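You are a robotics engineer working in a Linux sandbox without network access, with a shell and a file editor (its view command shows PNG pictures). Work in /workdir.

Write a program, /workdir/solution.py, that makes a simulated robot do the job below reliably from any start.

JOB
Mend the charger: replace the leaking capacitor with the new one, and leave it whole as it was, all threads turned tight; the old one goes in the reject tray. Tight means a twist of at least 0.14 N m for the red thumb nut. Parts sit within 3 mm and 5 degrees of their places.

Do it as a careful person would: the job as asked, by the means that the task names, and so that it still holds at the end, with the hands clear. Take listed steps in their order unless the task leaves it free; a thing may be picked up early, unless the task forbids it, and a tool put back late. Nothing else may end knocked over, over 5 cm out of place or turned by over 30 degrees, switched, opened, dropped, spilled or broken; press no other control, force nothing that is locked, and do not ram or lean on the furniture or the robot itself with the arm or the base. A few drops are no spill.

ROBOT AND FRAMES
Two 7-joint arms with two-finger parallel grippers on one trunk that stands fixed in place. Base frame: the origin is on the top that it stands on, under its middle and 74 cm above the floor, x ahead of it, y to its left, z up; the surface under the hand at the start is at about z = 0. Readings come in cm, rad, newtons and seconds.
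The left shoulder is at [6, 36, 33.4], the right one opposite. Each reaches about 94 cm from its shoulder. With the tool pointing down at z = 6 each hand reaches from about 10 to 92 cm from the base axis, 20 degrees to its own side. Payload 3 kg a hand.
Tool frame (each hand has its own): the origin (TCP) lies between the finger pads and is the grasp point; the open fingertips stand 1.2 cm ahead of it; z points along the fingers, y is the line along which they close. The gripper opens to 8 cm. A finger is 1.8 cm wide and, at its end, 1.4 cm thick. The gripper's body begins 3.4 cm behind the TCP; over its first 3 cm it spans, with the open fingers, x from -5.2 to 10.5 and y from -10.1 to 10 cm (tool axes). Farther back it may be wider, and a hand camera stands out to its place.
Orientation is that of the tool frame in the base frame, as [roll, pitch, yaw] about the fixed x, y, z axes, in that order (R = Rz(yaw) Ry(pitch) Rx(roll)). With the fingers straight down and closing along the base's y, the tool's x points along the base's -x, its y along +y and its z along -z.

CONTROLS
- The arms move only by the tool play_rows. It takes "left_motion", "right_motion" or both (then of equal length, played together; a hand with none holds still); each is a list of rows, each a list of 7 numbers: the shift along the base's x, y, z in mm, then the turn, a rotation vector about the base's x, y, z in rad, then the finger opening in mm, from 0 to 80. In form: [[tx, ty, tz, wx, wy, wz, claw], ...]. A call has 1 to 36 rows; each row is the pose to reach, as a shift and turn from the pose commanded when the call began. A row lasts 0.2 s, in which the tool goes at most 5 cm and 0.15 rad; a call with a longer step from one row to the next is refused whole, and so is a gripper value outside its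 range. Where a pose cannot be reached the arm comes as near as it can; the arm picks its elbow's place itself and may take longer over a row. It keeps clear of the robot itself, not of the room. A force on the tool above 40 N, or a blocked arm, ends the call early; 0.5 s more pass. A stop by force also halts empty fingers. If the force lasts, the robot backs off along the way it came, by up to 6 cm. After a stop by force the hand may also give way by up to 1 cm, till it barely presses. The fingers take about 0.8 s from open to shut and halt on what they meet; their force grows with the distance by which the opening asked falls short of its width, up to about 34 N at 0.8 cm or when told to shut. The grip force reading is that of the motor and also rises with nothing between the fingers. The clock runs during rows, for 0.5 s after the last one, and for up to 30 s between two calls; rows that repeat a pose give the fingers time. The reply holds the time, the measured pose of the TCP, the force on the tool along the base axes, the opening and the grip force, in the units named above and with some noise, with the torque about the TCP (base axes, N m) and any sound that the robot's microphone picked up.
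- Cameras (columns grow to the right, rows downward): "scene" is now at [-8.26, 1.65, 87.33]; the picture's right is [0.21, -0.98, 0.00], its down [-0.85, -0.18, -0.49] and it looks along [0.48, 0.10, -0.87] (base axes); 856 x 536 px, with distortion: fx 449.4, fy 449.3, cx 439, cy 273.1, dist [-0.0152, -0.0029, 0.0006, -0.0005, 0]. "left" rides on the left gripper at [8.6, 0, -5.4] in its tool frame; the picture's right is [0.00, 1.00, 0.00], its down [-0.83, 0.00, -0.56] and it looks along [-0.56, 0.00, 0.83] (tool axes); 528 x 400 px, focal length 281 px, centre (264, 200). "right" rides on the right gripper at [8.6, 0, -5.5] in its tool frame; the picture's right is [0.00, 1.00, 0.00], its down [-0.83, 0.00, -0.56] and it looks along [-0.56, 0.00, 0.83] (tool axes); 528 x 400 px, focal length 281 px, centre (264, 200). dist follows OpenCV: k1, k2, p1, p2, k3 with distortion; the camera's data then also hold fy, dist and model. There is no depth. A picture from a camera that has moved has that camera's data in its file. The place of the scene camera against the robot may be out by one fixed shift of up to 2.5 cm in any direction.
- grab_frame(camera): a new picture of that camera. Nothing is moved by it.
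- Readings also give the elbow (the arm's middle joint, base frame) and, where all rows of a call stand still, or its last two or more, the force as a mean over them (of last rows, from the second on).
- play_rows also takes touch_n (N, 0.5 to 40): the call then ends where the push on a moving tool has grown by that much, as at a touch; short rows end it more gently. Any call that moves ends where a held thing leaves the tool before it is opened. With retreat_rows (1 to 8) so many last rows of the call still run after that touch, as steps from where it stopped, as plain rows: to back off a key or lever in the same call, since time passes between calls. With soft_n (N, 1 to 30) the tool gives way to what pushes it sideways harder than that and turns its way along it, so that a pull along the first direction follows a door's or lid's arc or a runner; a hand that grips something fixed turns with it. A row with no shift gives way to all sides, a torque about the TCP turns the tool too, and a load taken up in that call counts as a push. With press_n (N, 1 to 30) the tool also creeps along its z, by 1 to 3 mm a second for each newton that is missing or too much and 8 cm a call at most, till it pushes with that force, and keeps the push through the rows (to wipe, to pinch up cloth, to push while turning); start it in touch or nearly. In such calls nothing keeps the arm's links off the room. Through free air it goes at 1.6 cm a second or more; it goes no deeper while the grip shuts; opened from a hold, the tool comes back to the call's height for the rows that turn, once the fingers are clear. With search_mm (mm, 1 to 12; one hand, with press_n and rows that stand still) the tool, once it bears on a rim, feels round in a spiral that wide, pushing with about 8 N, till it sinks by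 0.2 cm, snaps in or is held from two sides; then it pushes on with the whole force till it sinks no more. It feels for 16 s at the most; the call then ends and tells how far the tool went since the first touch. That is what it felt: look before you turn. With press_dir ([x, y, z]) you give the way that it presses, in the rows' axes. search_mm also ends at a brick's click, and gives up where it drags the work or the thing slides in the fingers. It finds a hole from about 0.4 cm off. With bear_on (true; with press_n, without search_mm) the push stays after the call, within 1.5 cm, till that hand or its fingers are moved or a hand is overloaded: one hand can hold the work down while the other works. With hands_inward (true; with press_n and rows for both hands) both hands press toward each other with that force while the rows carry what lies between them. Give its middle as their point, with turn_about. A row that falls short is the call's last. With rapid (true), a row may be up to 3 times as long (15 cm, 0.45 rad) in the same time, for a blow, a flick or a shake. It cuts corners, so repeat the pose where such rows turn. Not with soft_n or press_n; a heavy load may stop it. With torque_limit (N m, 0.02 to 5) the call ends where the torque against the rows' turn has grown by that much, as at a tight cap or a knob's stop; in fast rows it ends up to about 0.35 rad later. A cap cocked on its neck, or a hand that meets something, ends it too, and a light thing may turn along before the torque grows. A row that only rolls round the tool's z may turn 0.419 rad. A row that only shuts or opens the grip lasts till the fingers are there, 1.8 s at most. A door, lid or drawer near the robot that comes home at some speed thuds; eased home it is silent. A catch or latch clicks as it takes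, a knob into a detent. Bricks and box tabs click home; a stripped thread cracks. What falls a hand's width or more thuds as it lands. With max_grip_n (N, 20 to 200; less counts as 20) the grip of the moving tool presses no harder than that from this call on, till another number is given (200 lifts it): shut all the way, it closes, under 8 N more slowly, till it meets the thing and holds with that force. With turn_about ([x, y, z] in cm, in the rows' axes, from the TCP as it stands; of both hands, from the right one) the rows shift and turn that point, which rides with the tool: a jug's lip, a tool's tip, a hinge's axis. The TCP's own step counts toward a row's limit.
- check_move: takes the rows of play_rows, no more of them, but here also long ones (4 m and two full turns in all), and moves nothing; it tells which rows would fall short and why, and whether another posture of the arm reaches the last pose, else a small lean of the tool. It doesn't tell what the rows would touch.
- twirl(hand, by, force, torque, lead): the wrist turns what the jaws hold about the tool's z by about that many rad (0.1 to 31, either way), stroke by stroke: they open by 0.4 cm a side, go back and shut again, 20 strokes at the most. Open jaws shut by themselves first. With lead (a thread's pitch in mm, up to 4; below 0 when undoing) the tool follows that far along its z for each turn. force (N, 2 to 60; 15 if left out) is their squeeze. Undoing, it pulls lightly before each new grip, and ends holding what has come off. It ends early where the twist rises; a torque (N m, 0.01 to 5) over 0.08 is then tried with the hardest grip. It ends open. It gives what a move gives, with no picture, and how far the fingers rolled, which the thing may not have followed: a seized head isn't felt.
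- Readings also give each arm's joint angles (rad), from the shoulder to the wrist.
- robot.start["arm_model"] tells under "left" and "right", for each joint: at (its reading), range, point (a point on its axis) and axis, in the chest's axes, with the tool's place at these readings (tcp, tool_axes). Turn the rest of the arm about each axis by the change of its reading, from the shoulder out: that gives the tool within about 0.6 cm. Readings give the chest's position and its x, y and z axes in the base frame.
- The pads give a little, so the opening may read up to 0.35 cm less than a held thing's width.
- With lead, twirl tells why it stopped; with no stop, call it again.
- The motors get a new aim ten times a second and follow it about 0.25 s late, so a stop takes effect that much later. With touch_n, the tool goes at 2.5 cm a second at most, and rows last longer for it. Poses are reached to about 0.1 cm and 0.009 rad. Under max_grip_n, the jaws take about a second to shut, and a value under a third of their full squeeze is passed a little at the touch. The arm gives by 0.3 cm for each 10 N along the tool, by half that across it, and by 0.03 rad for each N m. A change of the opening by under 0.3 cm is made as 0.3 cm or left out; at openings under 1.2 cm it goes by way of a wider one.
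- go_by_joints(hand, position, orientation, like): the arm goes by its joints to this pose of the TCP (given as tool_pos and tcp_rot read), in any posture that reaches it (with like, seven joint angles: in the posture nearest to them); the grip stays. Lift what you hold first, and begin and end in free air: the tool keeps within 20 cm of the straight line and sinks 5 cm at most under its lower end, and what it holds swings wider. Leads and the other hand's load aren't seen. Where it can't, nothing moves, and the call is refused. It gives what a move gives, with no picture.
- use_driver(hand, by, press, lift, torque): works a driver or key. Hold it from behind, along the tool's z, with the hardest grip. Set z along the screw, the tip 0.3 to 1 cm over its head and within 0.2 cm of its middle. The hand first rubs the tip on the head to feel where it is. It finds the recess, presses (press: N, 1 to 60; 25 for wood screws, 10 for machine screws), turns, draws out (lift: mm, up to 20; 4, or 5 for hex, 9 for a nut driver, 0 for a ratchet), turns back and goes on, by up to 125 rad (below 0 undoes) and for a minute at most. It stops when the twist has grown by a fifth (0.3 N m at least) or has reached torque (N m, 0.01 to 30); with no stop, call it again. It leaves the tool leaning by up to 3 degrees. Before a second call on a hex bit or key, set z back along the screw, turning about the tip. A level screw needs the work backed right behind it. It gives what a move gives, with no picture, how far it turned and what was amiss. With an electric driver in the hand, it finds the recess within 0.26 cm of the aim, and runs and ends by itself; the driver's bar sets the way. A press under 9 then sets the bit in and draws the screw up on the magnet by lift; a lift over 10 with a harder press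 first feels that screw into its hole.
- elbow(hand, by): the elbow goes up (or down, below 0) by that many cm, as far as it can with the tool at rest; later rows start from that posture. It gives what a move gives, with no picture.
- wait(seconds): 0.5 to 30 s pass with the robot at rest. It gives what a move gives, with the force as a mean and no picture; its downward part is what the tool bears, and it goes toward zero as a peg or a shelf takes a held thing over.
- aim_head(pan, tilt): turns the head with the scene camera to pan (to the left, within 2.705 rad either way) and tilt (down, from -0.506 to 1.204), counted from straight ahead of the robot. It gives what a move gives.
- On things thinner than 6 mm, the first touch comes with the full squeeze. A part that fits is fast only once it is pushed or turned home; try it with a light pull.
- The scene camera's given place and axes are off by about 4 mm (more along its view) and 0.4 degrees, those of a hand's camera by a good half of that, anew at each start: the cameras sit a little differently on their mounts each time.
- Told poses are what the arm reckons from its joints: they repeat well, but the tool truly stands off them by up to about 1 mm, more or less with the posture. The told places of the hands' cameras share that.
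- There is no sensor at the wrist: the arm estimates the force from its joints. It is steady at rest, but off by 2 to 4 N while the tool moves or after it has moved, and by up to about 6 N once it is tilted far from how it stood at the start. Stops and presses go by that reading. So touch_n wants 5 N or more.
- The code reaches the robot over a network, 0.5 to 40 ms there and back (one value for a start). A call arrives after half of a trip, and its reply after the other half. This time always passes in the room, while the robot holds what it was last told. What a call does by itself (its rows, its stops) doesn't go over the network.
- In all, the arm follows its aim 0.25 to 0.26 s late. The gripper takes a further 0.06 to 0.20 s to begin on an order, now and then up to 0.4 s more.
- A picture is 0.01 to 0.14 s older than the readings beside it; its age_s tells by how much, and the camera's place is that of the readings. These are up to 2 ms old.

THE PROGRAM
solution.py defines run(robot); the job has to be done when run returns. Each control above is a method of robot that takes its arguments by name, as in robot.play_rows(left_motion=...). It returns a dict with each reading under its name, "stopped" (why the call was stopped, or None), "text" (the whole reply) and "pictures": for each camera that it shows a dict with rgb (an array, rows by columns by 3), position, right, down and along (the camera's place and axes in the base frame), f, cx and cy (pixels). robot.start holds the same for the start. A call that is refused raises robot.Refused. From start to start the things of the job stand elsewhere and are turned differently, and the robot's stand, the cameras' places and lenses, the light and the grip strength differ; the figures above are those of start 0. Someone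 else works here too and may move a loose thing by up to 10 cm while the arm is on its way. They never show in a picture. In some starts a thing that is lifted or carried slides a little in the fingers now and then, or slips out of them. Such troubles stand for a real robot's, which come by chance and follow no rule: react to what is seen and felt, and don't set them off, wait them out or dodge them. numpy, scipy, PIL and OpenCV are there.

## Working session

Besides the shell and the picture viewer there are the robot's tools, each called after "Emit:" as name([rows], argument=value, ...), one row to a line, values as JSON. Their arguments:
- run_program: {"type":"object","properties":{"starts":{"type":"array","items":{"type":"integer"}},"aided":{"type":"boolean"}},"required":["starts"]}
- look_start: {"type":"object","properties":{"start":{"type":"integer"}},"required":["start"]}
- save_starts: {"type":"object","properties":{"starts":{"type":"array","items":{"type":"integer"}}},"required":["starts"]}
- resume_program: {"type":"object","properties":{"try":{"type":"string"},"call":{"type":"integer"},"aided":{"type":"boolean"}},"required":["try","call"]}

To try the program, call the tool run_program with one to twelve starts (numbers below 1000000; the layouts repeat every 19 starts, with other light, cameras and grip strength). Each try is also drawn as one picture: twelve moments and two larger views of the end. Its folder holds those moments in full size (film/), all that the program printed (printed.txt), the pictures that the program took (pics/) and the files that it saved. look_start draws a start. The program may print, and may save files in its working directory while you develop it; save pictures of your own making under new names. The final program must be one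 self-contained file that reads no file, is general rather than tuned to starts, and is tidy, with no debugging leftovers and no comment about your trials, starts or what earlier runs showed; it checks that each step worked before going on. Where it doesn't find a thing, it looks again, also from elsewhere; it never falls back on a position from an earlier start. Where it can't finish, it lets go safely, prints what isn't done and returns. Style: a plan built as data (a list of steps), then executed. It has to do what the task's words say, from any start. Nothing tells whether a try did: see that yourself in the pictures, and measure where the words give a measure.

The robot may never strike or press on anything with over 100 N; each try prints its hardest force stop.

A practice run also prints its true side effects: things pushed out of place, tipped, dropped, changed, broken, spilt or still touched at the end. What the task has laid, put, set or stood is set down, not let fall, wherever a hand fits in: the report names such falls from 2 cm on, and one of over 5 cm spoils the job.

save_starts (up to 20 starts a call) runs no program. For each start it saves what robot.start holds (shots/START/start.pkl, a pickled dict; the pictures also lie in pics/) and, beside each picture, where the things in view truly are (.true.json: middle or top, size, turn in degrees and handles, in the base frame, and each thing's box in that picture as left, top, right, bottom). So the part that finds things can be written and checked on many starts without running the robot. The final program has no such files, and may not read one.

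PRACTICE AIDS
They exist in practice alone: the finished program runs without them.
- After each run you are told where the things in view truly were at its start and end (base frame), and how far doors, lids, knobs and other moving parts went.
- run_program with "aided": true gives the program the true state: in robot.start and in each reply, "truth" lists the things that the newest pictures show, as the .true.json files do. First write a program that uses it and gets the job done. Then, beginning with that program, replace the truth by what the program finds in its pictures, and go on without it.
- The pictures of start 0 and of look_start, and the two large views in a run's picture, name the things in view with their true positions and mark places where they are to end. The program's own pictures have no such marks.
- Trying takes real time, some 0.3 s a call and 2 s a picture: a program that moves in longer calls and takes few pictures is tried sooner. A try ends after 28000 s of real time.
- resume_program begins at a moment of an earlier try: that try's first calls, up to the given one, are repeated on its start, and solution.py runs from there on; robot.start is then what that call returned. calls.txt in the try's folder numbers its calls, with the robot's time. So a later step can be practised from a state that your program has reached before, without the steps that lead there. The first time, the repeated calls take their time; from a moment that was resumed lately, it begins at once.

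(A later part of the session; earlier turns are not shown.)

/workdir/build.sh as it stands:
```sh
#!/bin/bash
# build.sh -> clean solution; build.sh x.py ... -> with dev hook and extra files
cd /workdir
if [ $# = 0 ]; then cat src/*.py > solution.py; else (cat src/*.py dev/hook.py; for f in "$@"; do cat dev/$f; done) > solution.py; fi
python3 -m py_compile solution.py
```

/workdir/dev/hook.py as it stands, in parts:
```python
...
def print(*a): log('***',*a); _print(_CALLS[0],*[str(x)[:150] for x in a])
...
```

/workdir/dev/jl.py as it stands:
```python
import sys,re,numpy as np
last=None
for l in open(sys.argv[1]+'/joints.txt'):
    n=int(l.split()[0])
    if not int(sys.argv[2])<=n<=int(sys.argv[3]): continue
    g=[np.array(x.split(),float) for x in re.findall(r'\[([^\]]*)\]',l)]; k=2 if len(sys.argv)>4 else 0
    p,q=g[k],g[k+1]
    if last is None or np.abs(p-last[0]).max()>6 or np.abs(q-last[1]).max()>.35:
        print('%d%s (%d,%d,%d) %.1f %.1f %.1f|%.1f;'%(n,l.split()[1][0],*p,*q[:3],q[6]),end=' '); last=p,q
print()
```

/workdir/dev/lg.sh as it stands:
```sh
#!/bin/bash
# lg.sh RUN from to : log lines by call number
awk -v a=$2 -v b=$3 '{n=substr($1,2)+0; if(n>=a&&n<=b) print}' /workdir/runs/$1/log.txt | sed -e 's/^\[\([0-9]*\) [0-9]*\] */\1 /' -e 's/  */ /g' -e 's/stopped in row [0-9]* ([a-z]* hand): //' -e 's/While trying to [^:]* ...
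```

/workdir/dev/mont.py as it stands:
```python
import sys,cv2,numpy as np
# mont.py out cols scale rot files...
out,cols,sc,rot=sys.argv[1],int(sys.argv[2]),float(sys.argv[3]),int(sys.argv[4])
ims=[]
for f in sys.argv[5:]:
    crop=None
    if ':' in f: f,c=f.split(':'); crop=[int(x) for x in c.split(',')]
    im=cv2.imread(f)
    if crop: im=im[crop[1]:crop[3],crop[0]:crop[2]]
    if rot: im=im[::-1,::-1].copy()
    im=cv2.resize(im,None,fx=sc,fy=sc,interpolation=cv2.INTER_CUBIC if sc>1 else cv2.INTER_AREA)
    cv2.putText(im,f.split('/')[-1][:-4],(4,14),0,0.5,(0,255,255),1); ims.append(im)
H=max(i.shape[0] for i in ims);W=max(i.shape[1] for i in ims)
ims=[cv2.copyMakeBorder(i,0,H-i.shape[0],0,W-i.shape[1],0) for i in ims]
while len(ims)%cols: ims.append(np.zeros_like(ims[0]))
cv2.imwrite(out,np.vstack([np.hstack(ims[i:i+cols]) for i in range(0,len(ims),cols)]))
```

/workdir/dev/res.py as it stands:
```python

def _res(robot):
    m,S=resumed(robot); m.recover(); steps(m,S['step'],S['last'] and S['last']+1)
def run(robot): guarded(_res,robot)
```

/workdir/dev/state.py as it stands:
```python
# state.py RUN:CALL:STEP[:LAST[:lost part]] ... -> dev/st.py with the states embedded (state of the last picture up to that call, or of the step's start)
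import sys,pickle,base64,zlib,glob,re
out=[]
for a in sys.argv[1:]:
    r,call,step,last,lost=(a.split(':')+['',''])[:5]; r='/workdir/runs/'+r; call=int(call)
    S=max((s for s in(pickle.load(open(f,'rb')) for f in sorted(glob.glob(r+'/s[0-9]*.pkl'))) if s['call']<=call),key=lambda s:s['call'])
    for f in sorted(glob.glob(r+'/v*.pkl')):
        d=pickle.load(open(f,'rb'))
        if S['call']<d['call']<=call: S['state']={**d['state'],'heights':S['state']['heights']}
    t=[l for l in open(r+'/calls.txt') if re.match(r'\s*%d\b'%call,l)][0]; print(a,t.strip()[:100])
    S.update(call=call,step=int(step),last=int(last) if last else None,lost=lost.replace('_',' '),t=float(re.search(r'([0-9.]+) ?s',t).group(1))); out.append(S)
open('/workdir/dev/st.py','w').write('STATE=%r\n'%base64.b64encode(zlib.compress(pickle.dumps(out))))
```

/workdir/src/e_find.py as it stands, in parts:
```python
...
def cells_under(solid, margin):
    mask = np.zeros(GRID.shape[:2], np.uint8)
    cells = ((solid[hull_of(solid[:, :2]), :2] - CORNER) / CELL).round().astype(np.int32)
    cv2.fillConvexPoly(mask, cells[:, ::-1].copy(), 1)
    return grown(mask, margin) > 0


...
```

Emit:
resume_program(try="runs/075_start229", call=715, aided=true)

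```text
start 229: the program ran to its end; ended at 1682 s after 236 calls; force stops 0; side effects: none; picture: runs/077_start229/film.png
truly, at the start (base frame, cm): regulator board middle [22.8, 15.0, 7.9], turned -90.0 degrees; slotted guard middle [22.8, 15.0, 9.5], turned -90.0 degrees; new capacitor middle [12.3, 9.3, 1.5], turned 173.0 degrees; red thumb nut middle [22.8, 20.8, 10.9], turned -90.0 degrees; red thumb nut middle [22.8, 9.2, 10.9], turned -90.0 degrees; leaking capacitor middle [22.8, 15.0, 4.2], turned -90.0 degrees; reject tray top [34.2, -1.0, 0.4], turned 89.0 degrees; charger leaflet middle [51.0, 14.0, 13.3], turned -89.0 degrees; reject tray middle [34.2, -1.0, 1.4], turned -91.0 degrees; charger middle [26.0, 15.0, 5.6], turned -90.0 degrees
truly, at the end (base frame, cm): regulator board middle [22.8, 15.1, 7.9], turned -90.0 degrees; spacer sleeve middle [22.8, 20.8, 8.5], turned -98.0 degrees; slotted guard middle [22.7, 15.1, 9.5], turned -91.0 degrees; new capacitor middle [22.8, 15.0, 4.2], turned 90.0 degrees; red thumb nut middle [22.8, 20.8, 10.9], turned 27.0 degrees; red thumb nut middle [12.3, -4.8, 0.7], turned -172.0 degrees; leaking capacitor middle [33.7, -0.7, 1.9], turned -84.0 degrees; reject tray top [34.6, -1.1, 0.4], turned 88.0 degrees; charger middle [26.0, 15.0, 5.6], turned -90.0 degrees; reject tray middle [34.6, -1.1, 1.4], turned -92.0 degrees; charger leaflet middle [51.9, 17.4, 13.3], turned -90.0 degrees; capacitor holder middle [17.8, -5.0, 0.6], turned -72.0 degrees
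670 While trying to turn the second thumb nut tight: the second nut slipped out of the fingers.
759 While trying to turn the second thumb nut tight: the second nut slipped out of the fingers.
```

```bash
cd /workdir; dev/lg.sh 077_start229 600 1000 150 | grep -v "find charger\|confirm" | head -50; python3 dev/jl.py runs/077_start229 668 800 L; ls runs/071_start229 runs/071_start229/film | head -40
```

```text
668 take hold[-0.03 -0. 0.41] rot[-175.5 -1.2 39.2] gap1.16
668 STEP 17 turn the second thumb nut tight j [-0.6 -0.6 -0. 0. ]
670 *** the second nut slipped out of the fingers.
671 elbow z29.06 F [-0.9, 0.9, 2.3] gap 1.16 left hand OOR: row 1 | hardest press of base, trunk or arm so far: 33 N | stops so far: 3 
698 examine second nut at [ 6. 11. 1.] s0.87/m41/t51/z-0.1 s0.87/m41/t51/z-0.1 s0.70/m37/t57/z-0.1 n18 2s [ 5.96 10.76 1.02] yaw174.2 tilt51.1 err[-0.
698 find second nut [ 5.96 10.76 1.02] yaw174.2 tilt51.1 err[-0.14 -0.04 0.12] true -103.0/50
699 choose_grasp right move it w1.4 [ 6.1 10.8 1.6] yaw-88 lean-25 awk2.3
706 take hold[0.56 0.61 1.02] rot[ 13.5 57.2 -94.3] gap1.38
708 choose_place [ 27.6 -17.5 1.3] yaw136 lean45 tilt79 rest90
712 play_rows z1.50 F [0.9, 1.4, -2.6] gap 1.38 hardest press of base, trunk or arm so far: 33 N | stops so far: 3 | TOUCH 
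729 elbow z17.90 F [-0.6, 2.7, -2.0] gap 2.89 right hand OOR: row 1 | hardest press of base, trunk or arm so far: 33 N | stops so far: 3 
736 examine second nut at [ 28. -18. 1.] s0.85/m59/t90/z-0.1 s0.79/m53/t90/z-0.1 s0.87/m49/t89/z0.1 n18 2s [ 27.87 -17.55 1. ] yaw46.7 tilt90.0 err[0.
736 find second nut [ 27.87 -17.55 1. ] yaw46.7 tilt90.0 err[0.17 0.05 0. ] true -43.0/90
736 set_down second nut s0.54 [ 27.87 -17.55 1. ] yaw46.7 tilt90.0 err[0.17 0.05 0. ] true -43.0/90
740 find second nut [ 27.85 -17.56 1. ] yaw46.9 tilt90.0 err[0.15 0.04 0. ] true -43.0/90
749 choose_grasp left move it w1.4 [ 27.7 -17.7 1.4] yaw-43 lean-0 awk0.0
758 take hold[-0.04 -0.68 0.33] rot[-69.3 -69.3 -69.3] gap1.38
759 play_rows z3.31 F [-2.3, 0.3, -0.1] gap 0.51 hardest press of base, trunk or arm so far: 33 N | stops so far: 3 | the held thing left the tool 
759 *** the second nut slipped out of the fingers.
760 elbow z3.31 F [-2.4, 0.6, -0.1] gap 0.51 left hand OOR: row 1 | hardest press of base, trunk or arm so far: 33 N | stops so far: 3 
784 examine second nut at [ 28. -17. 1.] s0.87/m62/t90/z-0.1 s0.84/m59/t90/z-0.1 s0.86/m49/t91/z-0.1 n18 2s [ 27.95 -17.44 1. ] yaw46.5 tilt90.0 err[0
784 find second nut [ 27.95 -17.44 1. ] yaw46.5 tilt90.0 err[0.15 0.06 0. ] true -43.0/90
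793 choose_grasp left move it w1.4 [ 27.8 -17.6 1.4] yaw-43 lean-0 awk0.0
800 take hold[-0.05 -0.68 0.41] rot[-69.2 -69.4 -69.4] gap1.38
802 choose_place [ 25. -14. 1.5] yaw0 lean0 tilt90 rest90
803 elbow z3.36 F [-1.6, 1.1, -2.1] gap 1.38 left hand OOR: row 1 | hardest press of base, trunk or arm so far: 33 N | stops so far: 3 
807 play_rows z1.40 F [-2.8, 1.0, 1.6] gap 1.38 hardest press of base, trunk or arm so far: 33 N | stops so far: 3 | TOUCH 
810 set_down second nut s0.81 [ 24.95 -14.05 1. ] yaw90.4 tilt90.0 err[-0.25 -0.05 0. ] true 0.0/90
822 find second nut [ 25.1 -14.08 1. ] yaw89.6 tilt90.0 err[-0.1 -0.08 0. ] true 0.0/90
823 choose_grasp right move it w2.1 [ 25.1 -13.9 1.7] yaw90 lean45 awk0.0
831 take hold[0.17 0. 1.11] rot[ 0.1 45.3 0.1] gap1.97
833 choose_place [25.6 -9.2 1.3] yaw165 lean-25 tilt20 rest0
837 play_rows z1.51 F [-1.2, 2.0, 0.9] gap 1.97 hardest press of base, trunk or arm so far: 33 N | stops so far: 3 | TOUCH 
844 find second nut [25.34 -9.1 0.67] yaw165.2 err[-0.06 -0.1 -0.03] true 142.0/0
844 set_down second nut s0.85 [25.34 -9.1 0.67] yaw165.2 err[-0.06 -0.1 -0.03] true 142.0/0
848 find second nut [25.36 -9.08 0.67] yaw165.1 err[-0.04 -0.08 -0.03] true 142.0/0
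849 choose_grasp right fit it w2.1 [25.4 -9.1 1.7] yaw165 lean-0 awk0.0
856 take hold[-0.02 0. 1.69] rot[0. 0.1 0.2] gap1.97
860 gauge hold[-0.02 -0.01 1.73] rot[-0. 0.1 0. ] s0.43 [22.89 20.87 14.01] yaw103.7 tilt0.4 err[-0.01 0.07 -0.09] true 82.0/0
863 play_rows z12.83 F [-1.5, -0.4, 0.4] gap 1.97 hardest press of base, trunk or arm so far: 33 N | stops so far: 3 | TOUCH 
863 slide_home second nut left 0.88 F[-1.5 -0.4 0.4]
864 play_rows z12.41 F [-0.5, 0.6, 1.0] gap 1.97 the right tool went since the first touch: [-0.07, -0.03, -0.38] | hardest press of base, trunk or ar
865 play_rows z12.41 F [-0.5, 0.8, 1.0] gap 1.97 hardest press of base, trunk or arm so far: 33 N | stops so far: 3 | TOUCH 
865 slide_home second nut left 0.45 F[-0.5 0.8 1. ]
868 twirl z12.08 F [0.2, 0.8, -3.2] gap 3.21 hardest press of base, trunk or arm so far: 33 N | stops so far: 3 | fingers rolled: 18.5 | strokes: 7 T[
870 twirl z11.78 F [-0.7, 2.2, -2.6] gap 3.43 hardest press of base, trunk or arm so far: 33 N | stops so far: 3 | fingers rolled: 18.5 | strokes: 7 T
874 twirl z11.81 F [-0.5, 1.4, -2.5] gap 3.27 hardest press of base, trunk or arm so far: 33 N | stops so far: 3 | fingers rolled: 2.635 | strokes: 7 
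903 wring 0.30 0.06/2.08 0.06/2.05 -0.12/2.00 -0.13/1.97 0.28/1.97 0.28/1.97 0.20/1.97 0.28/1.97 0.25/1.97 0.36/2.02 0.16/2.05 0.16/2.08 0.23/2.08 0.1
670p (32,-5,29) -0.8 0.5 1.9|0.4; 671e (32,-5,29) -1.4 0.2 2.5|0.1; 674g (32,-5,29) 1.0 -0.2 0.0|-0.0; 676p (41,36,29) 0.4 -0.6 -0.4|0.2; 677g (41,36,29) -0.0 -0.6 0.0|-0.0; 678g (21,68,29) -1.1 -0.6 -0.0|0.0; 679g (-17,63,29) -2.2 -0.6 -0.0|0.0; 680p (-26,74,29) -2.2 -0.1 -0.1|0.0; 746p (-17,63,29) -2.2 -0.6 -0.1|0.0; 747g (21,68,29) -1.1 -0.6 -0.0|0.0; 748g (41,36,29) -0.0 -0.6 0.0|-0.0; 752p (28,-18,5) 0.7 0.6 0.5|0.8; 762p (41,36,29) 0.1 -0.6 -0.1|0.1; 764g (21,68,29) -1.1 -0.6 -0.0|0.0; 765g (-17,63,29) -2.2 -0.6 -0.1|0.0; 766p (-26,74,29) -2.2 -0.1 -0.1|0.0; 790p (-17,63,29) -2.2 -0.6 -0.1|0.0; 791g (21,68,29) -1.1 -0.6 -0.0|0.0; 792g (42,36,29) -0.0 -0.6 0.0|-0.0; 796p (28,-18,5) 0.7 0.6 0.5|0.8; 
runs/071_start229:
calls.txt
film
film.png
pics
printed.txt
solution.py

runs/071_start229/film:
00_0s.png
01_26s.png
02_47s.png
03_81s.png
04_104s.png
05_271s.png
06_336s.png
07_513s.png
08_635s.png
09_783s.png
10_917s.png
11_1125s.png
```

View /workdir/runs/077_start229/film.png

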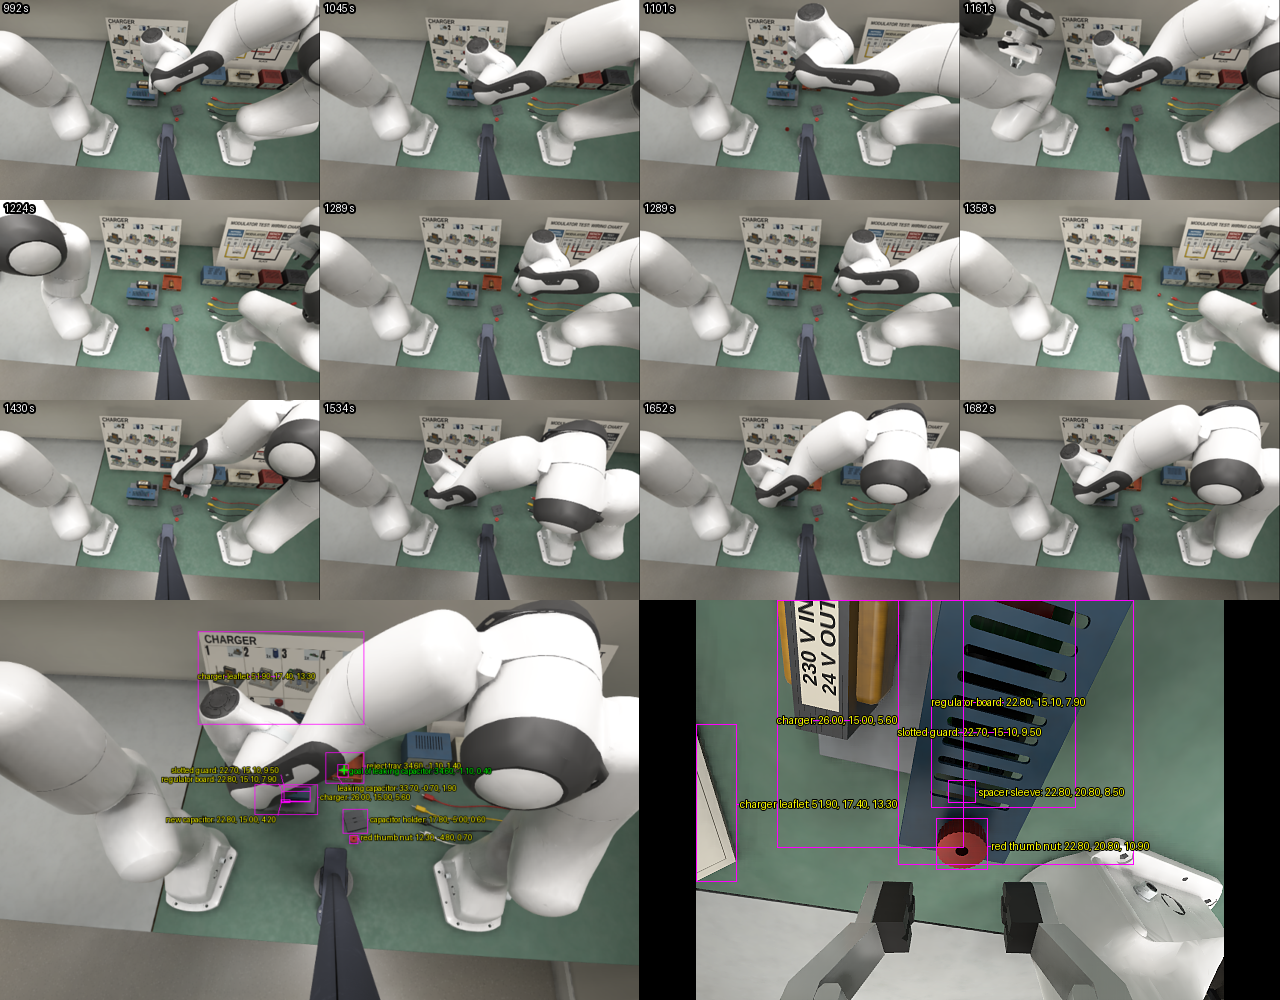

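```bash
cd /workdir; python3 dev/mont.py /tmp/m.png 4 0.45 0 runs/071_start229/film/*.png; cat runs/071_start229/printed.txt | head -8 | cut -c1-200
```

```text
While trying to undo the first thumb nut: the first nut slipped out of the fingers.
While trying to put the second sleeve back: the second sleeve does not go down.
While trying to turn the second thumb nut tight: the second nut slipped out of the fingers.
While trying to turn the second thumb nut tight: the fingers met something on their way to the second nut.
While trying to turn the second thumb nut tight: the fingers met something on their way to the second nut.
While trying to turn the second thumb nut tight: the fingers met something on their way to the second nut.
While trying to turn the second thumb nut tight: the fingers met something on their way to the second nut.
While trying to turn the second thumb nut tight: the fingers met something on their way to the second nut.
```

View /tmp/m.png

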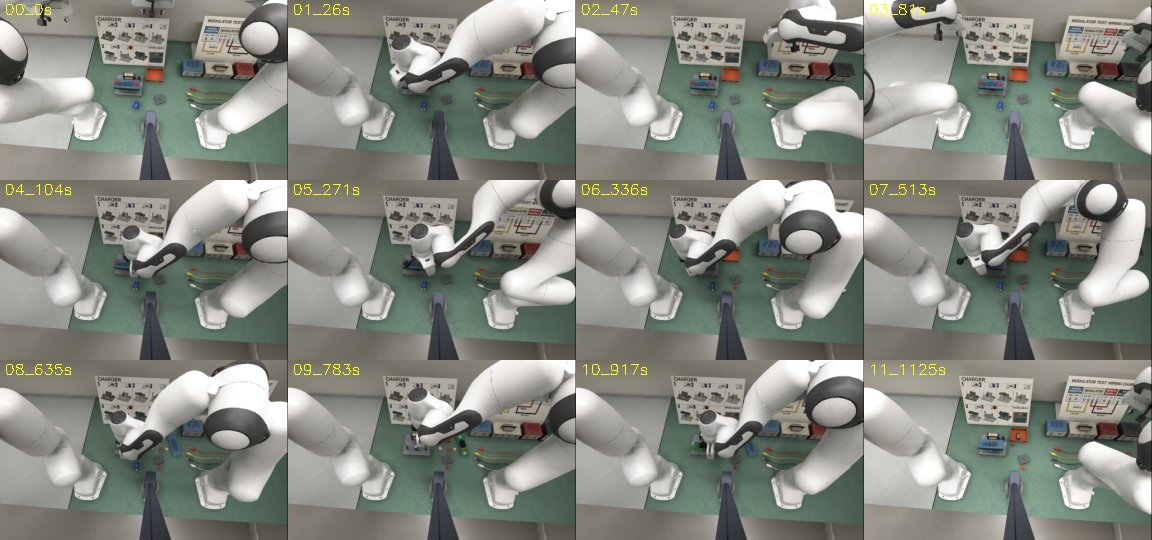

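```bash
cd /workdir; cat > dev/leaf.py <<'E'
import cv2,glob,sys,numpy as np
for r in sys.argv[1:]:
    fs=sorted(glob.glob(r+'/film/*.png')); a=cv2.imread(fs[0],0)
    m=(a[:110,150:420]>170).astype(np.uint8); m=cv2.morphologyEx(m,cv2.MORPH_CLOSE,np.ones((5,5),np.uint8))
    n,l,st,_=cv2.connectedComponentsWithStats(m); k=1+np.argmax(st[1:,4]); x,y,w,h,_=st[k]; x+=150
    t=a[max(y-3,0):y+22,x-4:x+60]; out=[]
    for f in fs:
        b=cv2.imread(f,0); s=cv2.matchTemplate(b,t,cv2.TM_CCOEFF_NORMED); _,v,_,p=cv2.minMaxLoc(s); out.append('%d,%d'%(p[0]-x+4,p[1]-max(y-3,0)) if v>.7 else '?')
    print(r[5:],(x,y,w,h),*out)
E
python3 dev/leaf.py runs/071_start2* runs/070_start2* runs/072* | sed 's/np.int32//g'
```

```text
071_start224 ((325), (0), (95), (59)) 0,0 67,143 109,69 ? 107,70 ? ? 153,132 107,70 173,101 224,126 -154,302
071_start225 ((387), (0), (33), (30)) 0,0 0,0 -354,37 -37,278 76,213 -354,37 -354,37 -25,309 -25,309 -25,309 157,126 -38,277
071_start226 ((150), (28), (165), (82)) 0,0 0,0 0,0 0,0 0,0 0,0 0,0 0,0 0,0 0,0 0,0 0,0
071_start227 ((284), (0), (136), (20)) 0,0 104,200 154,91 -86,42 140,87 -222,349 -223,348 -223,349 -223,349 -222,348 -223,348 -223,350
071_start228 ((150), (0), (90), (29)) 0,0 174,140 191,93 46,77 174,236 137,100 217,96 173,235 174,236 181,141 181,141 107,26
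071_start229 ((216), (37), (158), (73)) 0,0 0,0 0,0 0,0 0,0 0,0 0,0 0,0 0,0 0,0 0,0 0,0
071_start230 ((301), (0), (119), (110)) 0,0 -221,213 -222,213 55,357 121,93 -220,213 -220,212 55,357 -221,212 90,86 276,316 -240,298
071_start231 ((150), (38), (35), (68)) 0,0 -57,85 -57,85 -113,50 -57,84 -57,85 -57,85 -57,85 -57,85 -57,85 -57,85 -57,85
071_start232 ((297), (37), (123), (73)) 0,0 0,0 0,0 ? 0,0 0,0 0,0 0,0 0,0 0,0 0,0 0,0
071_start233 ((389), (93), (31), (17)) 0,0 ? 0,0 0,0 0,0 ? ? ? 0,0 ? ? 0,0
071_start234 ((325), (22), (95), (47)) 0,0 64,211 157,21 -105,190 -308,249 -308,249 -308,249 -308,249 63,100 -309,249 -307,250 178,233
071_start235 ((356), (0), (49), (20)) 0,0 162,39 209,294 209,294 148,43 213,37 107,41 194,37 -144,43 -294,88 38,95 210,293
070_start212 ((298), (0), (104), (31)) 0,0 83,198 149,103 277,316 11,127 12,134 250,236 10,127 116,91 12,150 75,180 174,217
070_start213 ((161), (25), (35), (70)) 0,0 288,275 86,170 306,295 306,301 288,275 306,298 194,53 306,295 288,275 134,68 307,296
070_start214 ((274), (34), (15), (11)) 0,0 0,0 0,0 0,0 ? 0,0 0,0 ? ? 0,0 0,0 0,0
070_start215 ((150), (0), (71), (51)) 0,0 113,93 329,371 17,20 113,93 329,371 330,370 311,165 331,370 113,93 274,287 330,370
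070_start216 ((334), (0), (86), (31)) 0,0 39,153 88,72 -29,269 86,72 -256,323 -33,265 126,278 91,72 147,263 173,307 -260,321
070_start217 ((228), (90), (130), (20)) 0,0 0,0 0,0 0,0 ? ? ? 0,0 0,0 ? ? 0,0
070_start218 ((196), (10), (91), (100)) 0,0 0,0 0,0 0,0 0,0 0,0 0,0 0,0 0,0 0,0 0,0 0,0
070_start219 ((251), (43), (135), (67)) 0,0 0,0 0,0 0,0 0,0 0,0 0,0 0,0 ? 0,0 0,0 0,0
070_start220 ((269), (52), (64), (58)) 0,0 0,0 0,0 ? 0,0 0,0 0,0 ? ? 0,0 0,0 0,0
070_start221 ((238), (48), (120), (46)) 0,0 0,0 0,0 0,0 0,0 0,0 0,0 0,0 0,0 0,0 0,0 0,0
070_start222 ((150), (0), (92), (110)) 0,0 -106,308 -106,308 9,33 325,148 376,130 280,150 310,169 -109,294 246,165 429,102 429,106
070_start223 ((181), (42), (43), (65)) 0,0 -71,91 -71,91 ? -71,90 -72,91 -72,91 -71,91 -71,91 -71,91 -70,91 -70,91
072_start225 ((387), (0), (33), (30)) 0,0 0,0 -356,36 -37,278 74,211 -358,35 192,141 -25,317 -25,309 -25,309 164,127 -38,277
072_start228 ((150), (0), (90), (29)) 0,0 173,140 174,236 62,80 173,235 136,98 402,136 425,33 181,141 338,353 80,173 173,236
072_start229 ((216), (37), (158), (73)) 0,0 0,0 0,0 0,0 0,0 0,0 0,0 0,0 ? 0,0 0,0 0,0
```

```bash
cd /workdir; python3 - <<'E'
import cv2,glob
a=cv2.imread('runs/071_start229/film/00_0s.png',0); t=a[34:59,212:276]
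for r in ('073','074','075','076','077'):
    out=[]
    for f in sorted(glob.glob('runs/%s_start229/film/*.png'%r)):
        b=cv2.imread(f,0); s=cv2.matchTemplate(b,t,cv2.TM_CCOEFF_NORMED); _,v,_,p=cv2.minMaxLoc(s); out.append('%s:%d,%d'%(f.split('_')[-1][:-4],p[0]-212,p[1]-34) if v>.6 else '?')
    print(r,*out)
E
awk '$1>=531 && $1<=600' runs/075_start229/calls.txt | awk '{printf "%s:%s:%s ",$1,$2,substr($4,1,2)}'; echo; head -12 runs/075_start229/log.txt | cut -c1-200; head -30 runs/075_start229/joints.txt | awk -F'[][]' '{print $1, $2, "|", $4}'
```

```text
073 0s:0,0 26s:0,0 47s:0,0 81s:0,0 99s:0,0 271s:0,0 319s:0,0 513s:0,0 603s:0,0 ? 870s:0,0 1028s:0,0
074 992s:0,0 992s:0,0 992s:0,0 992s:0,0 992s:0,0 992s:0,0 1030s:0,0 1030s:0,0 1030s:0,0 1030s:0,0 1030s:0,0 1030s:0,0
075 992s:0,0 1045s:0,0 1100s:0,0 1160s:0,0 1222s:0,0 1287s:0,0 1443s:0,0 1519s:0,0 ? 1690s:0,0 1818s:0,0 1888s:0,0
076 992s:0,0 1045s:0,0 1045s:0,0 ? 1161s:-1,0 ? ? ? ? ? ? ?
077 992s:0,0 1045s:0,0 1101s:0,0 1161s:-12,-3 1224s:-12,-3 1289s:-12,-3 1289s:-12,-3 1358s:-12,-3 1430s:-12,-3 1534s:-12,-3 1652s:-12,-3 1682s:-12,-3
531:991.8:gr 532:991.8:gr 533:991.9:ch 534:991.9:ch 535:992.8:pl 536:992.8:gr 537:993.4:ch 538:993.4:ch 539:994.5:pl 540:994.5:gr 541:995.4:ch 542:995.4:ch 543:996.4:pl 544:996.4:gr 545:996.4:ch 546:996.5:ch 547:998.8:pl 548:998.8:gr 549:1000.4:ch 550:1001.3:pl 551:1001.4:ch 552:1005.2:pl 553:1005.2:gr 554:1007.8:pl 555:1007.9:ch 556:1007.9:ch 557:1010.5:pl 558:1010.5:gr 559:1010.9:ch 560:1010.9:ch 561:1011.8:pl 562:1011.8:gr 563:1012.1:ch 564:1013.0:pl 565:1013.0:ch 566:1015.3:pl 567:1015.3:gr 568:1018.0:pl 569:1018.0:ch 570:1018.0:ch 571:1020.6:pl 572:1020.6:gr 573:1021.0:ch 574:1021.1:ch 575:1022.0:pl 576:1022.0:gr 577:1022.3:ch 578:1023.6:pl 579:1023.6:ch 580:1025.5:pl 581:1032.7:pl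 582:1035.6:pl 583:1037.7:pl 584:1039.1:pl 585:1039.1:ch 586:1040.1:el 587:1040.2:ch 588:1042.3:pl 589:1042.3:gr 590:1042.4:ch 591:1042.4:ch 592:1044.7:pl 593:1044.7:gr 594:1044.9:ch 595:1044.9:ch 596:1047.2:pl 597:1047.2:gr 598:1048.0:ch 599:1048.0:ch 600:1048.9:pl 
[485 992] STEP 17 turn the second thumb nut tight j [ 0.1  0.1  1.  -0.3]
[489 993]    find charger [26.04 14.99  5.6 ] yaw89.9 tilt0.0 err[ 0.04 -0.01 -0.  ] true -90.0/0
[501 999]    examine second nut at [28.  3.  1.] s0.71/m33/t90/z-0.1 s0.69/m32/t90/z-0.1 s0.79/m32/t97/z-0.2 n18 2s [27.52  2.72  1.  ] yaw-86.1 tilt90.0 err[ 0.02 -0.08  0.  ] true -177.0/90
[501 999]    find second nut [27.52  2.72  1.  ] yaw-86.1 tilt90.0 err[ 0.02 -0.08  0.  ] true -177.0/90
[502 999]    choose_grasp right move it w2.1 [27.5  3.   1.6] yaw94 lean-25 awk20.7
[506 1005]    confirm second nut d[0.04 0.02 0.  ] dyaw-1.0 s0.92
[507 1008]    play_rows z4.27 F [-1.8, 1.0, -0.6] gap 3.56 stopped in row 9 (right hand): TOUCH 
[507 1008] *** While trying to turn the second thumb nut tight: the fingers met something on their way to the second nut.
[511 1010]    find charger [26.02 15.    5.6 ] yaw89.9 tilt0.0 err[ 0.02  0.   -0.  ] true -90.0/0
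[515 1012]    find second nut [27.53  2.74  1.  ] yaw-87.4 tilt90.0 err[ 0.03 -0.06  0.  ] true -177.0/90
[516 1012]    choose_grasp right move it w2.1 [27.6  1.2  1.6] yaw93 lean-25 awk23.4
[520 1015]    confirm second nut d[0.02 0.04 0.  ] dyaw0.6 s0.84
488 play_  26. 10. 18. |  0.1  0.2  1.   2.4 -0.2  0.7 -0.2
492 play_  27.  5. 18. |  0.  -0.   1.1  2.5  0.   0.6 -0.5
496 play_  28.  5. 18. |  0.   0.   1.1  2.5 -0.   0.6 -0.5
500 play_  25.  4. 18. |  0.1 -0.1  1.   2.6  0.1  0.6 -1.6
503 play_  25.  4. 18. |  0.1 -0.1  1.   2.6  0.1  0.6 -1.6
505 play_  27.  3.  8. |  0.3  0.4  0.9  2.5  1.7 -0.1 -2.3
507 play_  28.  3.  4. |  0.6  0.4  0.5  2.4  2.1  0.  -2.7
510 play_  26. 10. 18. |  0.2  0.2  1.   2.4 -0.2  0.7 -0.3
514 play_  28.  7. 18. |  0.1  0.1  1.   2.4 -0.1  0.6 -0.4
517 play_  28.  7. 18. |  0.1  0.1  1.   2.4 -0.1  0.6 -0.4
519 play_  28.  1.  8. |  0.4  0.3  0.8  2.5  1.8 -0.  -2.3
521 play_  28.  1.  4. |  0.6  0.4  0.5  2.4  2.1  0.1 -2.7
524 play_  26. 10. 18. |  0.1  0.2  1.1  2.4 -0.3  0.7 -0.2
528 play_  28.  7. 18. |  0.   0.1  1.1  2.4 -0.2  0.6 -0.3
531 play_  28.  7. 18. |  0.   0.1  1.1  2.4 -0.2  0.6 -0.3
533 play_  28.  3. 10. |  0.1  0.3  0.9  2.6 -0.5  0.5 -0.1
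534 play_  28.  3.  3. |  0.3  0.5  0.6  2.5 -0.8  0.3  0.1
535 play_  26.  1.  4. |  0.4  0.4  0.6  2.6 -0.9  0.3  0.2
536 play_  26.  1.  7. |  0.2  0.3  0.8  2.6 -0.7  0.4 -0. 
537 play_  26.  1.  7. |  0.2  0.3  0.8  2.6 -0.7  0.4 -0. 
539 elbow  26.  1.  7. |  0.4  0.3  0.6  2.6 -0.5  0.3 -0.1
541 play_  28.  7. 18. |  0.2  0.1  0.9  2.4 -0.1  0.6 -0.4
545 play_  24.  5. 18. |  0.3 -0.1  0.9  2.6  0.1  0.6 -1.5
549 play_  28.  4. 18. |  0.2 -0.   0.9  2.5  0.   0.6 -0.5
553 play_  27.  3. 18. |  0.2 -0.1  0.9  2.6  0.1  0.6 -0.6
557 play_  25.  2. 18. |  0.4 -0.1  0.8  2.6  0.2  0.6 -1.7
560 play_  25.  2. 18. |  0.4 -0.1  0.8  2.6  0.2  0.6 -1.6
562 play_  27.  0.  6. | 0.1 0.4 0.8 2.6 0.4 0.5 0.9
564 play_  27.  0.  2. | 0.2 0.5 0.7 2.5 0.3 0.3 0.9
565 play_  27.  0.  2. | 0.2 0.5 0.6 2.5 0.3 0.3 0.9
```

```bash
cd /workdir; cat runs/071_start228/printed.txt | cut -c1-160 | head -20; awk '$1>=385 && $1<=440' runs/071_start228/calls.txt | awk '{printf "%s:%s:%s ",$1,$2,substr($4,1,2)}'; echo; ls runs/071_start228/pics | grep png | sed -n '40,70p' | tr '\n' ' '; grep -n "STEP 1[123]\|choose_\|take \|gauge" runs/072_start228/log.txt | sed -n '/STEP 11/,/STEP 13/p' | cut -c1-150; cat dev/nut.py | head -20
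```

```text
While trying to plug in the new capacitor: the new capacitor is not where it was.
While trying to plug in the new capacitor: the new capacitor slipped out of the fingers.
While trying to plug in the new capacitor: the blades of the new capacitor were not seen.
While trying to plug in the new capacitor: something lies where the new capacitor was to go.
While trying to plug in the new capacitor: something lies where the new capacitor was to go.
While trying to plug in the new capacitor: something lies where the new capacitor was to go.
While trying to plug in the new capacitor: something lies where the new capacitor was to go.
While trying to plug in the new capacitor: something lies where the new capacitor was to go.
Not done: plug in the new capacitor; put the board back; put the second sleeve back; put the first sleeve back; put the guard back; turn the second thumb nut ti
While trying to let go: something lies where the new capacitor was to go.
While trying to let go: something lies where the new capacitor was to go.
While trying to let go: something lies where the new capacitor was to go.
While trying to let go: something lies where the new capacitor was to go.
While trying to let go: something lies where the new capacitor was to go.
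While trying to let go: something lies where the new capacitor was to go.
While trying to let go: something lies where the new capacitor was to go.
While trying to let go: something lies where the new capacitor was to go.
385:804.7:pl 386:805.9:pl 387:805.9:gr 388:806.4:ch 389:806.4:ch 390:810.8:pl 391:810.8:gr 392:812.3:el 393:812.4:ch 394:815.9:pl 395:817.2:go 396:819.5:go 397:820.4:pl 398:822.0:pl 399:824.4:go 400:826.9:go 401:826.9:ch 402:827.9:pl 403:827.9:ch 404:833.2:pl 405:833.3:gr 406:835.5:pl 407:836.5:pl 408:837.4:pl 409:838.3:pl 410:839.7:pl 411:841.2:pl 412:842.1:pl 413:843.1:el 414:843.2:ch 415:849.3:pl 416:849.3:gr 417:851.5:ch 418:851.6:ch 419:857.7:pl 420:859.1:pl 421:860.7:pl 422:861.6:pl 423:863.0:ch 424:863.0:ch 425:866.9:pl 426:868.3:pl 427:869.8:pl 428:870.8:pl 429:872.1:ch 430:872.1:ch 431:876.3:pl 432:877.7:pl 433:879.2:pl 434:880.2:pl 435:881.4:ch 436:881.5:ch 437:885.6:pl 438:887.0:pl 439:888.6:pl 440:889.5:pl 
284_right.png 292_right.png 296_right.png 301_right.png 306_right.png 321_right.png 325_right.png 339_left.png 353_right.png 357_right.png 361_right.png 365_right.png 369_right.png 373_right.png 378_right.png 390_right.png 394_right.png 398_right.png 403_right.png 408_right.png 422_right.png 426_right.png 441_left.png 452_left.png 67:[263 664] STEP 11 gather what has gone astray j [ 0.9  0.  -0.1 -0.8]
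68:[263 664] STEP 12 plug in the new capacitor j [ 0.9  0.  -0.1 -0.8]
71:[272 667]    choose_grasp right move it w2.9 [24.4 17.9  1.7] yaw151 lean-0 awk0.0
73:[279 677]    take hold[-2.01  0.    0.17] rot[-127.     0.4 -127.2] gap2.86
74:[282 679]    choose_place [20.4 -8.   1.6] yaw180 lean0 tilt90 rest90
78:[302 712]    choose_grasp left pass it over w2.9 [19.1 -7.8  1.7] yaw-0 lean-0 awk0.0
80:[309 724]    take hold[ 0.69 -0.    0.25] rot[-127.3   -0.   127.3] gap2.86
82:[315 733]    gauge_blades left hold[ 0.66 -0.06  0.32] spin170.6 [38.01 -1.08 28.69] yaw76.9 tilt44.8 err[-0.09 -0.28  0.19] true 77.0/45
83:[320 746]    take hold[ 0.07 -0.    3.51] rot[ -0.    0.  -34.2] gap2.86
84:[323 748]    gauge_blades right hold[0.03 0.01 3.53] spin-34.5 [37.99 -1.11 28.73] yaw76.6 tilt44.5 err[-0.01 -0.21  0.23] true 77.0/45
85:[333 765]    gauge hold[0.01 0.08 3.49] rot[ -0.2   0.1 -34.5] s0.85 [32.56 15.   14.99] yaw90.0 tilt0.5 err[-0.14  0.   -0.01] true 90.0/1
90:[339 783] STEP 13 put the board back j [ 1.   0.5  0.1 -1. ]
def _n(robot):
    m=_T['m']=Mender(robot); b=m.bench; P=b.parts
    for n in ('old capacitor','first nut','second nut'): P[n].carrier=P[n].offset=None
    P['new capacitor'].carrier,P['new capacitor'].offset=b.charger,P['new capacitor'].seat
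    m.right.grip(8.0)
    views=[m.look_from(m.right,l) for l in LOOKOUTS[:4]]
    for t in (b.charger,b.tray):
        t.offset=next(f.pose for v in views for f in b.sightings(t,[v]) if f.support>.5)
    m.calibrate_right(); m.calibrate_left(); m.call_on(m.right)
    v=m.look_from(m.right,LOOKOUTS[0]); T=[t for t in _T['truth'] if t['name']=='red thumb nut' and 'centre' in t]; log(T)
    T.sort(key=lambda t:t['tilt'])
    for n,t in zip(('first nut','second nut'),T): P[n].offset=shift(*t['centre'][:2],0)
    steps(m,17)
def run(robot):
    robot.start['arm_model']=min(_pk.loads(__import__('zlib').decompress(_b64.b64decode(STATE))),key=lambda S:S['t'])['arm_model']; guarded(_n,robot)
```

```bash
cd /workdir/dev; python3 state.py 072_start228:315:12:13; cd ..; ./build.sh st.py res.py
```

```text
072_start228:315:12:13 315 733.1 s grab_frame
```

Emit:
resume_program(try="runs/071_start228", call=416, aided=true)

```text
start 228: the program ran to its end; ended at 1023 s after 116 calls; force stops 0; side effects: none; picture: runs/078_start228/film.png
truly, at the start (base frame, cm): regulator board middle [32.8, 15.0, 7.9], turned -90.0 degrees; slotted guard middle [32.8, 15.0, 9.5], turned -90.0 degrees; new capacitor middle [24.1, 18.1, 1.5], turned 151.0 degrees; red thumb nut middle [32.8, 20.8, 10.9], turned -90.0 degrees; red thumb nut middle [32.8, 9.2, 10.9], turned -90.0 degrees; leaking capacitor middle [32.8, 15.0, 4.2], turned -90.0 degrees; reject tray top [38.5, -1.2, 0.4], turned 97.0 degrees; charger leaflet middle [56.7, 16.7, 13.3], turned -89.0 degrees; reject tray middle [38.5, -1.2, 1.4], turned -83.0 degrees; charger middle [36.0, 15.0, 5.6], turned -90.0 degrees; red plug middle [36.3, -26.2, 0.7], turned -20.0 degrees; yellow plug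 middle [32.6, -23.4, 0.7], turned -20.0 degrees; capacitor holder middle [25.1, 0.4, 0.6], turned -119.0 degrees; black plug middle [28.7, -24.2, 0.7], turned -20.0 degrees
truly, at the end (base frame, cm): regulator board middle [32.7, 15.1, 7.9], turned -90.0 degrees; spacer sleeve middle [22.0, 10.0, 1.6], turned -172.0 degrees; spacer sleeve middle [35.0, -11.0, 1.6], turned -90.0 degrees; slotted guard middle [14.1, 13.0, 0.8], turned -90.0 degrees; new capacitor middle [32.8, 15.0, 4.2], turned -90.0 degrees; red thumb nut middle [28.1, -12.0, 0.7], turned -113.0 degrees; red thumb nut middle [28.1, -6.9, 0.7], turned 87.0 degrees; leaking capacitor middle [37.7, -0.4, 1.9], turned -74.0 degrees; reject tray top [38.5, -1.2, 0.4], turned 97.0 degrees; charger middle [36.0, 15.0, 5.6], turned -90.0 degrees; capacitor holder middle [25.1, 0.4, 0.6], turned -119.0 degrees; reject tray middle [38.5, -1.2, 1.4], turned -83.0 degrees; charger leaflet middle [56.7, 16.7, 13.3], turned -89.0 degrees; yellow plug middle [32.6, -23.4, 0.7], turned -20.0 degrees; black plug middle [28.7, -24.2, 0.7], turned -20.0 degrees; white plug middle [25.0, -25.4, 0.7], turned -20.0 degrees
319 While trying to plug in the new capacitor: something lies where the new capacitor was to go.
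325 While trying to plug in the new capacitor: something lies where the new capacitor was to go.
```

```bash
cd /workdir; dev/lg.sh 078_start228 300 1000 150 | grep -v "find charger\|confirm" | head -30; python3 dev/jl.py runs/078_start228 315 420 L; ./build.sh full.py
```

```text
315 STEP 12 plug in the new capacitor j [-0.6 -0.6 0. 0. ]
316 choose_place [19.1 -8. 1.7] yaw-0 lean-0 tilt90 rest90
319 play_rows z4.56 F [-1.4, 0.5, 0.5] gap 2.86 TOUCH 
319 *** something lies where the new capacitor was to go.
322 choose_place [17.1 -8. 1.7] yaw-0 lean-0 tilt90 rest90
325 play_rows z4.58 F [-1.4, 0.0, 0.4] gap 2.86 TOUCH 
325 *** something lies where the new capacitor was to go.
328 choose_place [ 19.1 -10. 1.7] yaw-0 lean-0 tilt90 rest90
331 play_rows z4.54 F [-1.1, -0.2, 2.0] gap 2.86 TOUCH 
334 set_down new capacitor s0.05 [18.85 -9.51 1.5 ] yaw177.8 tilt90.0 err[ 0.65 -0.01 0. ] true -93.0/90
335 elbow z7.51 F [-0.5, -0.4, -0.1] gap 4.36 left hand OOR: row 1 
351 find new capacitor [18.21 -9.51 1.5 ] yaw87.1 tilt90.0 err[ 0.01 -0.01 0. ] true -93.0/90
360 choose_grasp left pass it over w2.9 [17.3 -9.4 1.7] yaw-3 lean-0 awk0.0
368 take hold[0.69 0. 0.18] rot[-69.4 -69.2 69.4] gap2.86
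371 elbow z5.12 F [-0.7, -0.7, -0.3] gap 2.86 left hand OOR: row 1 
376 gauge_blades left hold[ 0.71 -0.05 0.2 ] spin105.6 [37.94 -1.05 28.74] yaw11.1 tilt44.8 err[-0.06 -0.25 0.14] true -168.0/45
383 take hold[ 0.03 -0. 3.61] rot[ 0.1 -0.2 -39.3] gap2.86
386 gauge_blades right hold[0.04 0.03 3.61] spin-38.9 [37.86 -1. 28.75] yaw11.6 tilt44.1 err[-0.04 -0.2 0.15] true -168.0/45
396 gauge hold[-0.03 0.09 3.58] rot[ -0.2 -0.1 -38.9] s0.84 [32.5 15.03 14.92] yaw90.2 tilt0.5 err[-0.1 -0.07 0.02] true -90.0/1
399 play_rows z6.76 F [-1.2, -1.6, 2.0] gap 2.86 TOUCH 
399 slide_home new capacitor left 0.73 F[-1.2 -1.6 2. ]
400 play_rows z6.11 F [-1.4, -1.8, 1.1] gap 2.86 the right tool went since the first touch: [-0.01, -0.1, -0.64] | heard: snap | it sank and bears aga
402 STEP 13 put the board back j [ 0.8 0.5 0.3 -1. ]
410 find board [13.85 13.02 2.8 ] yaw89.8 err[-0.05 0.02 -0.1 ] true -90.0/0
411 choose_grasp right fit it w3.0 [13.8 13. 3.4] yaw90 lean-0 awk0.0
420 take hold[ 0.07 -0. 1.79] rot[-0. 0.1 -0. ] gap2.97
424 gauge hold[0.06 0.03 1.77] rot[-0.1 0. 0.1] s0.69 [32.57 15.1 14.57] yaw90.1 tilt0.2 err[-0.03 0. -0.03] true -90.0/0
429 play_rows z8.46 F [-2.0, -2.5, 1.8] gap 2.97 TOUCH 
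429 slide_home board left -0.01 F[-2. -2.5 1.8]
318p (19,-8,6) 0.7 0.4 0.5|1.7; 337p (41,36,29) 0.2 -0.6 -0.2|0.1; 339g (21,68,29) -1.1 -0.6 -0.0|0.0; 340g (-17,63,29) -2.2 -0.6 -0.1|0.0; 341p (-26,74,29) -2.2 -0.1 -0.1|0.0; 357p (-17,63,29) -2.2 -0.6 -0.1|0.0; 358g (21,68,29) -1.1 -0.6 -0.0|0.0; 359g (42,36,29) -0.0 -0.6 0.0|-0.0; 363p (17,-9,6) 0.5 0.5 0.7|1.8; 371e (17,-10,5) 1.0 0.4 0.2|1.5; 373p (32,-5,29) 0.9 -0.2 0.1|-0.0; 375g (38,0,28) 0.6 -0.2 0.2|-1.9; 387p (38,7,28) 0.5 -0.4 0.1|-1.9; 389p (42,36,29) -0.3 -0.6 0.3|-0.2; 391g (21,68,29) -1.1 -0.6 -0.0|0.0; 392g (-17,63,29) -2.2 -0.6 -0.1|0.0; 393p (-26,74,29) -2.2 -0.1 -0.1|0.0; 
```

```bash
cd /workdir; rm -rf /tmp/src_079; cp -r src /tmp/src_079
```

```text
(no output)
```

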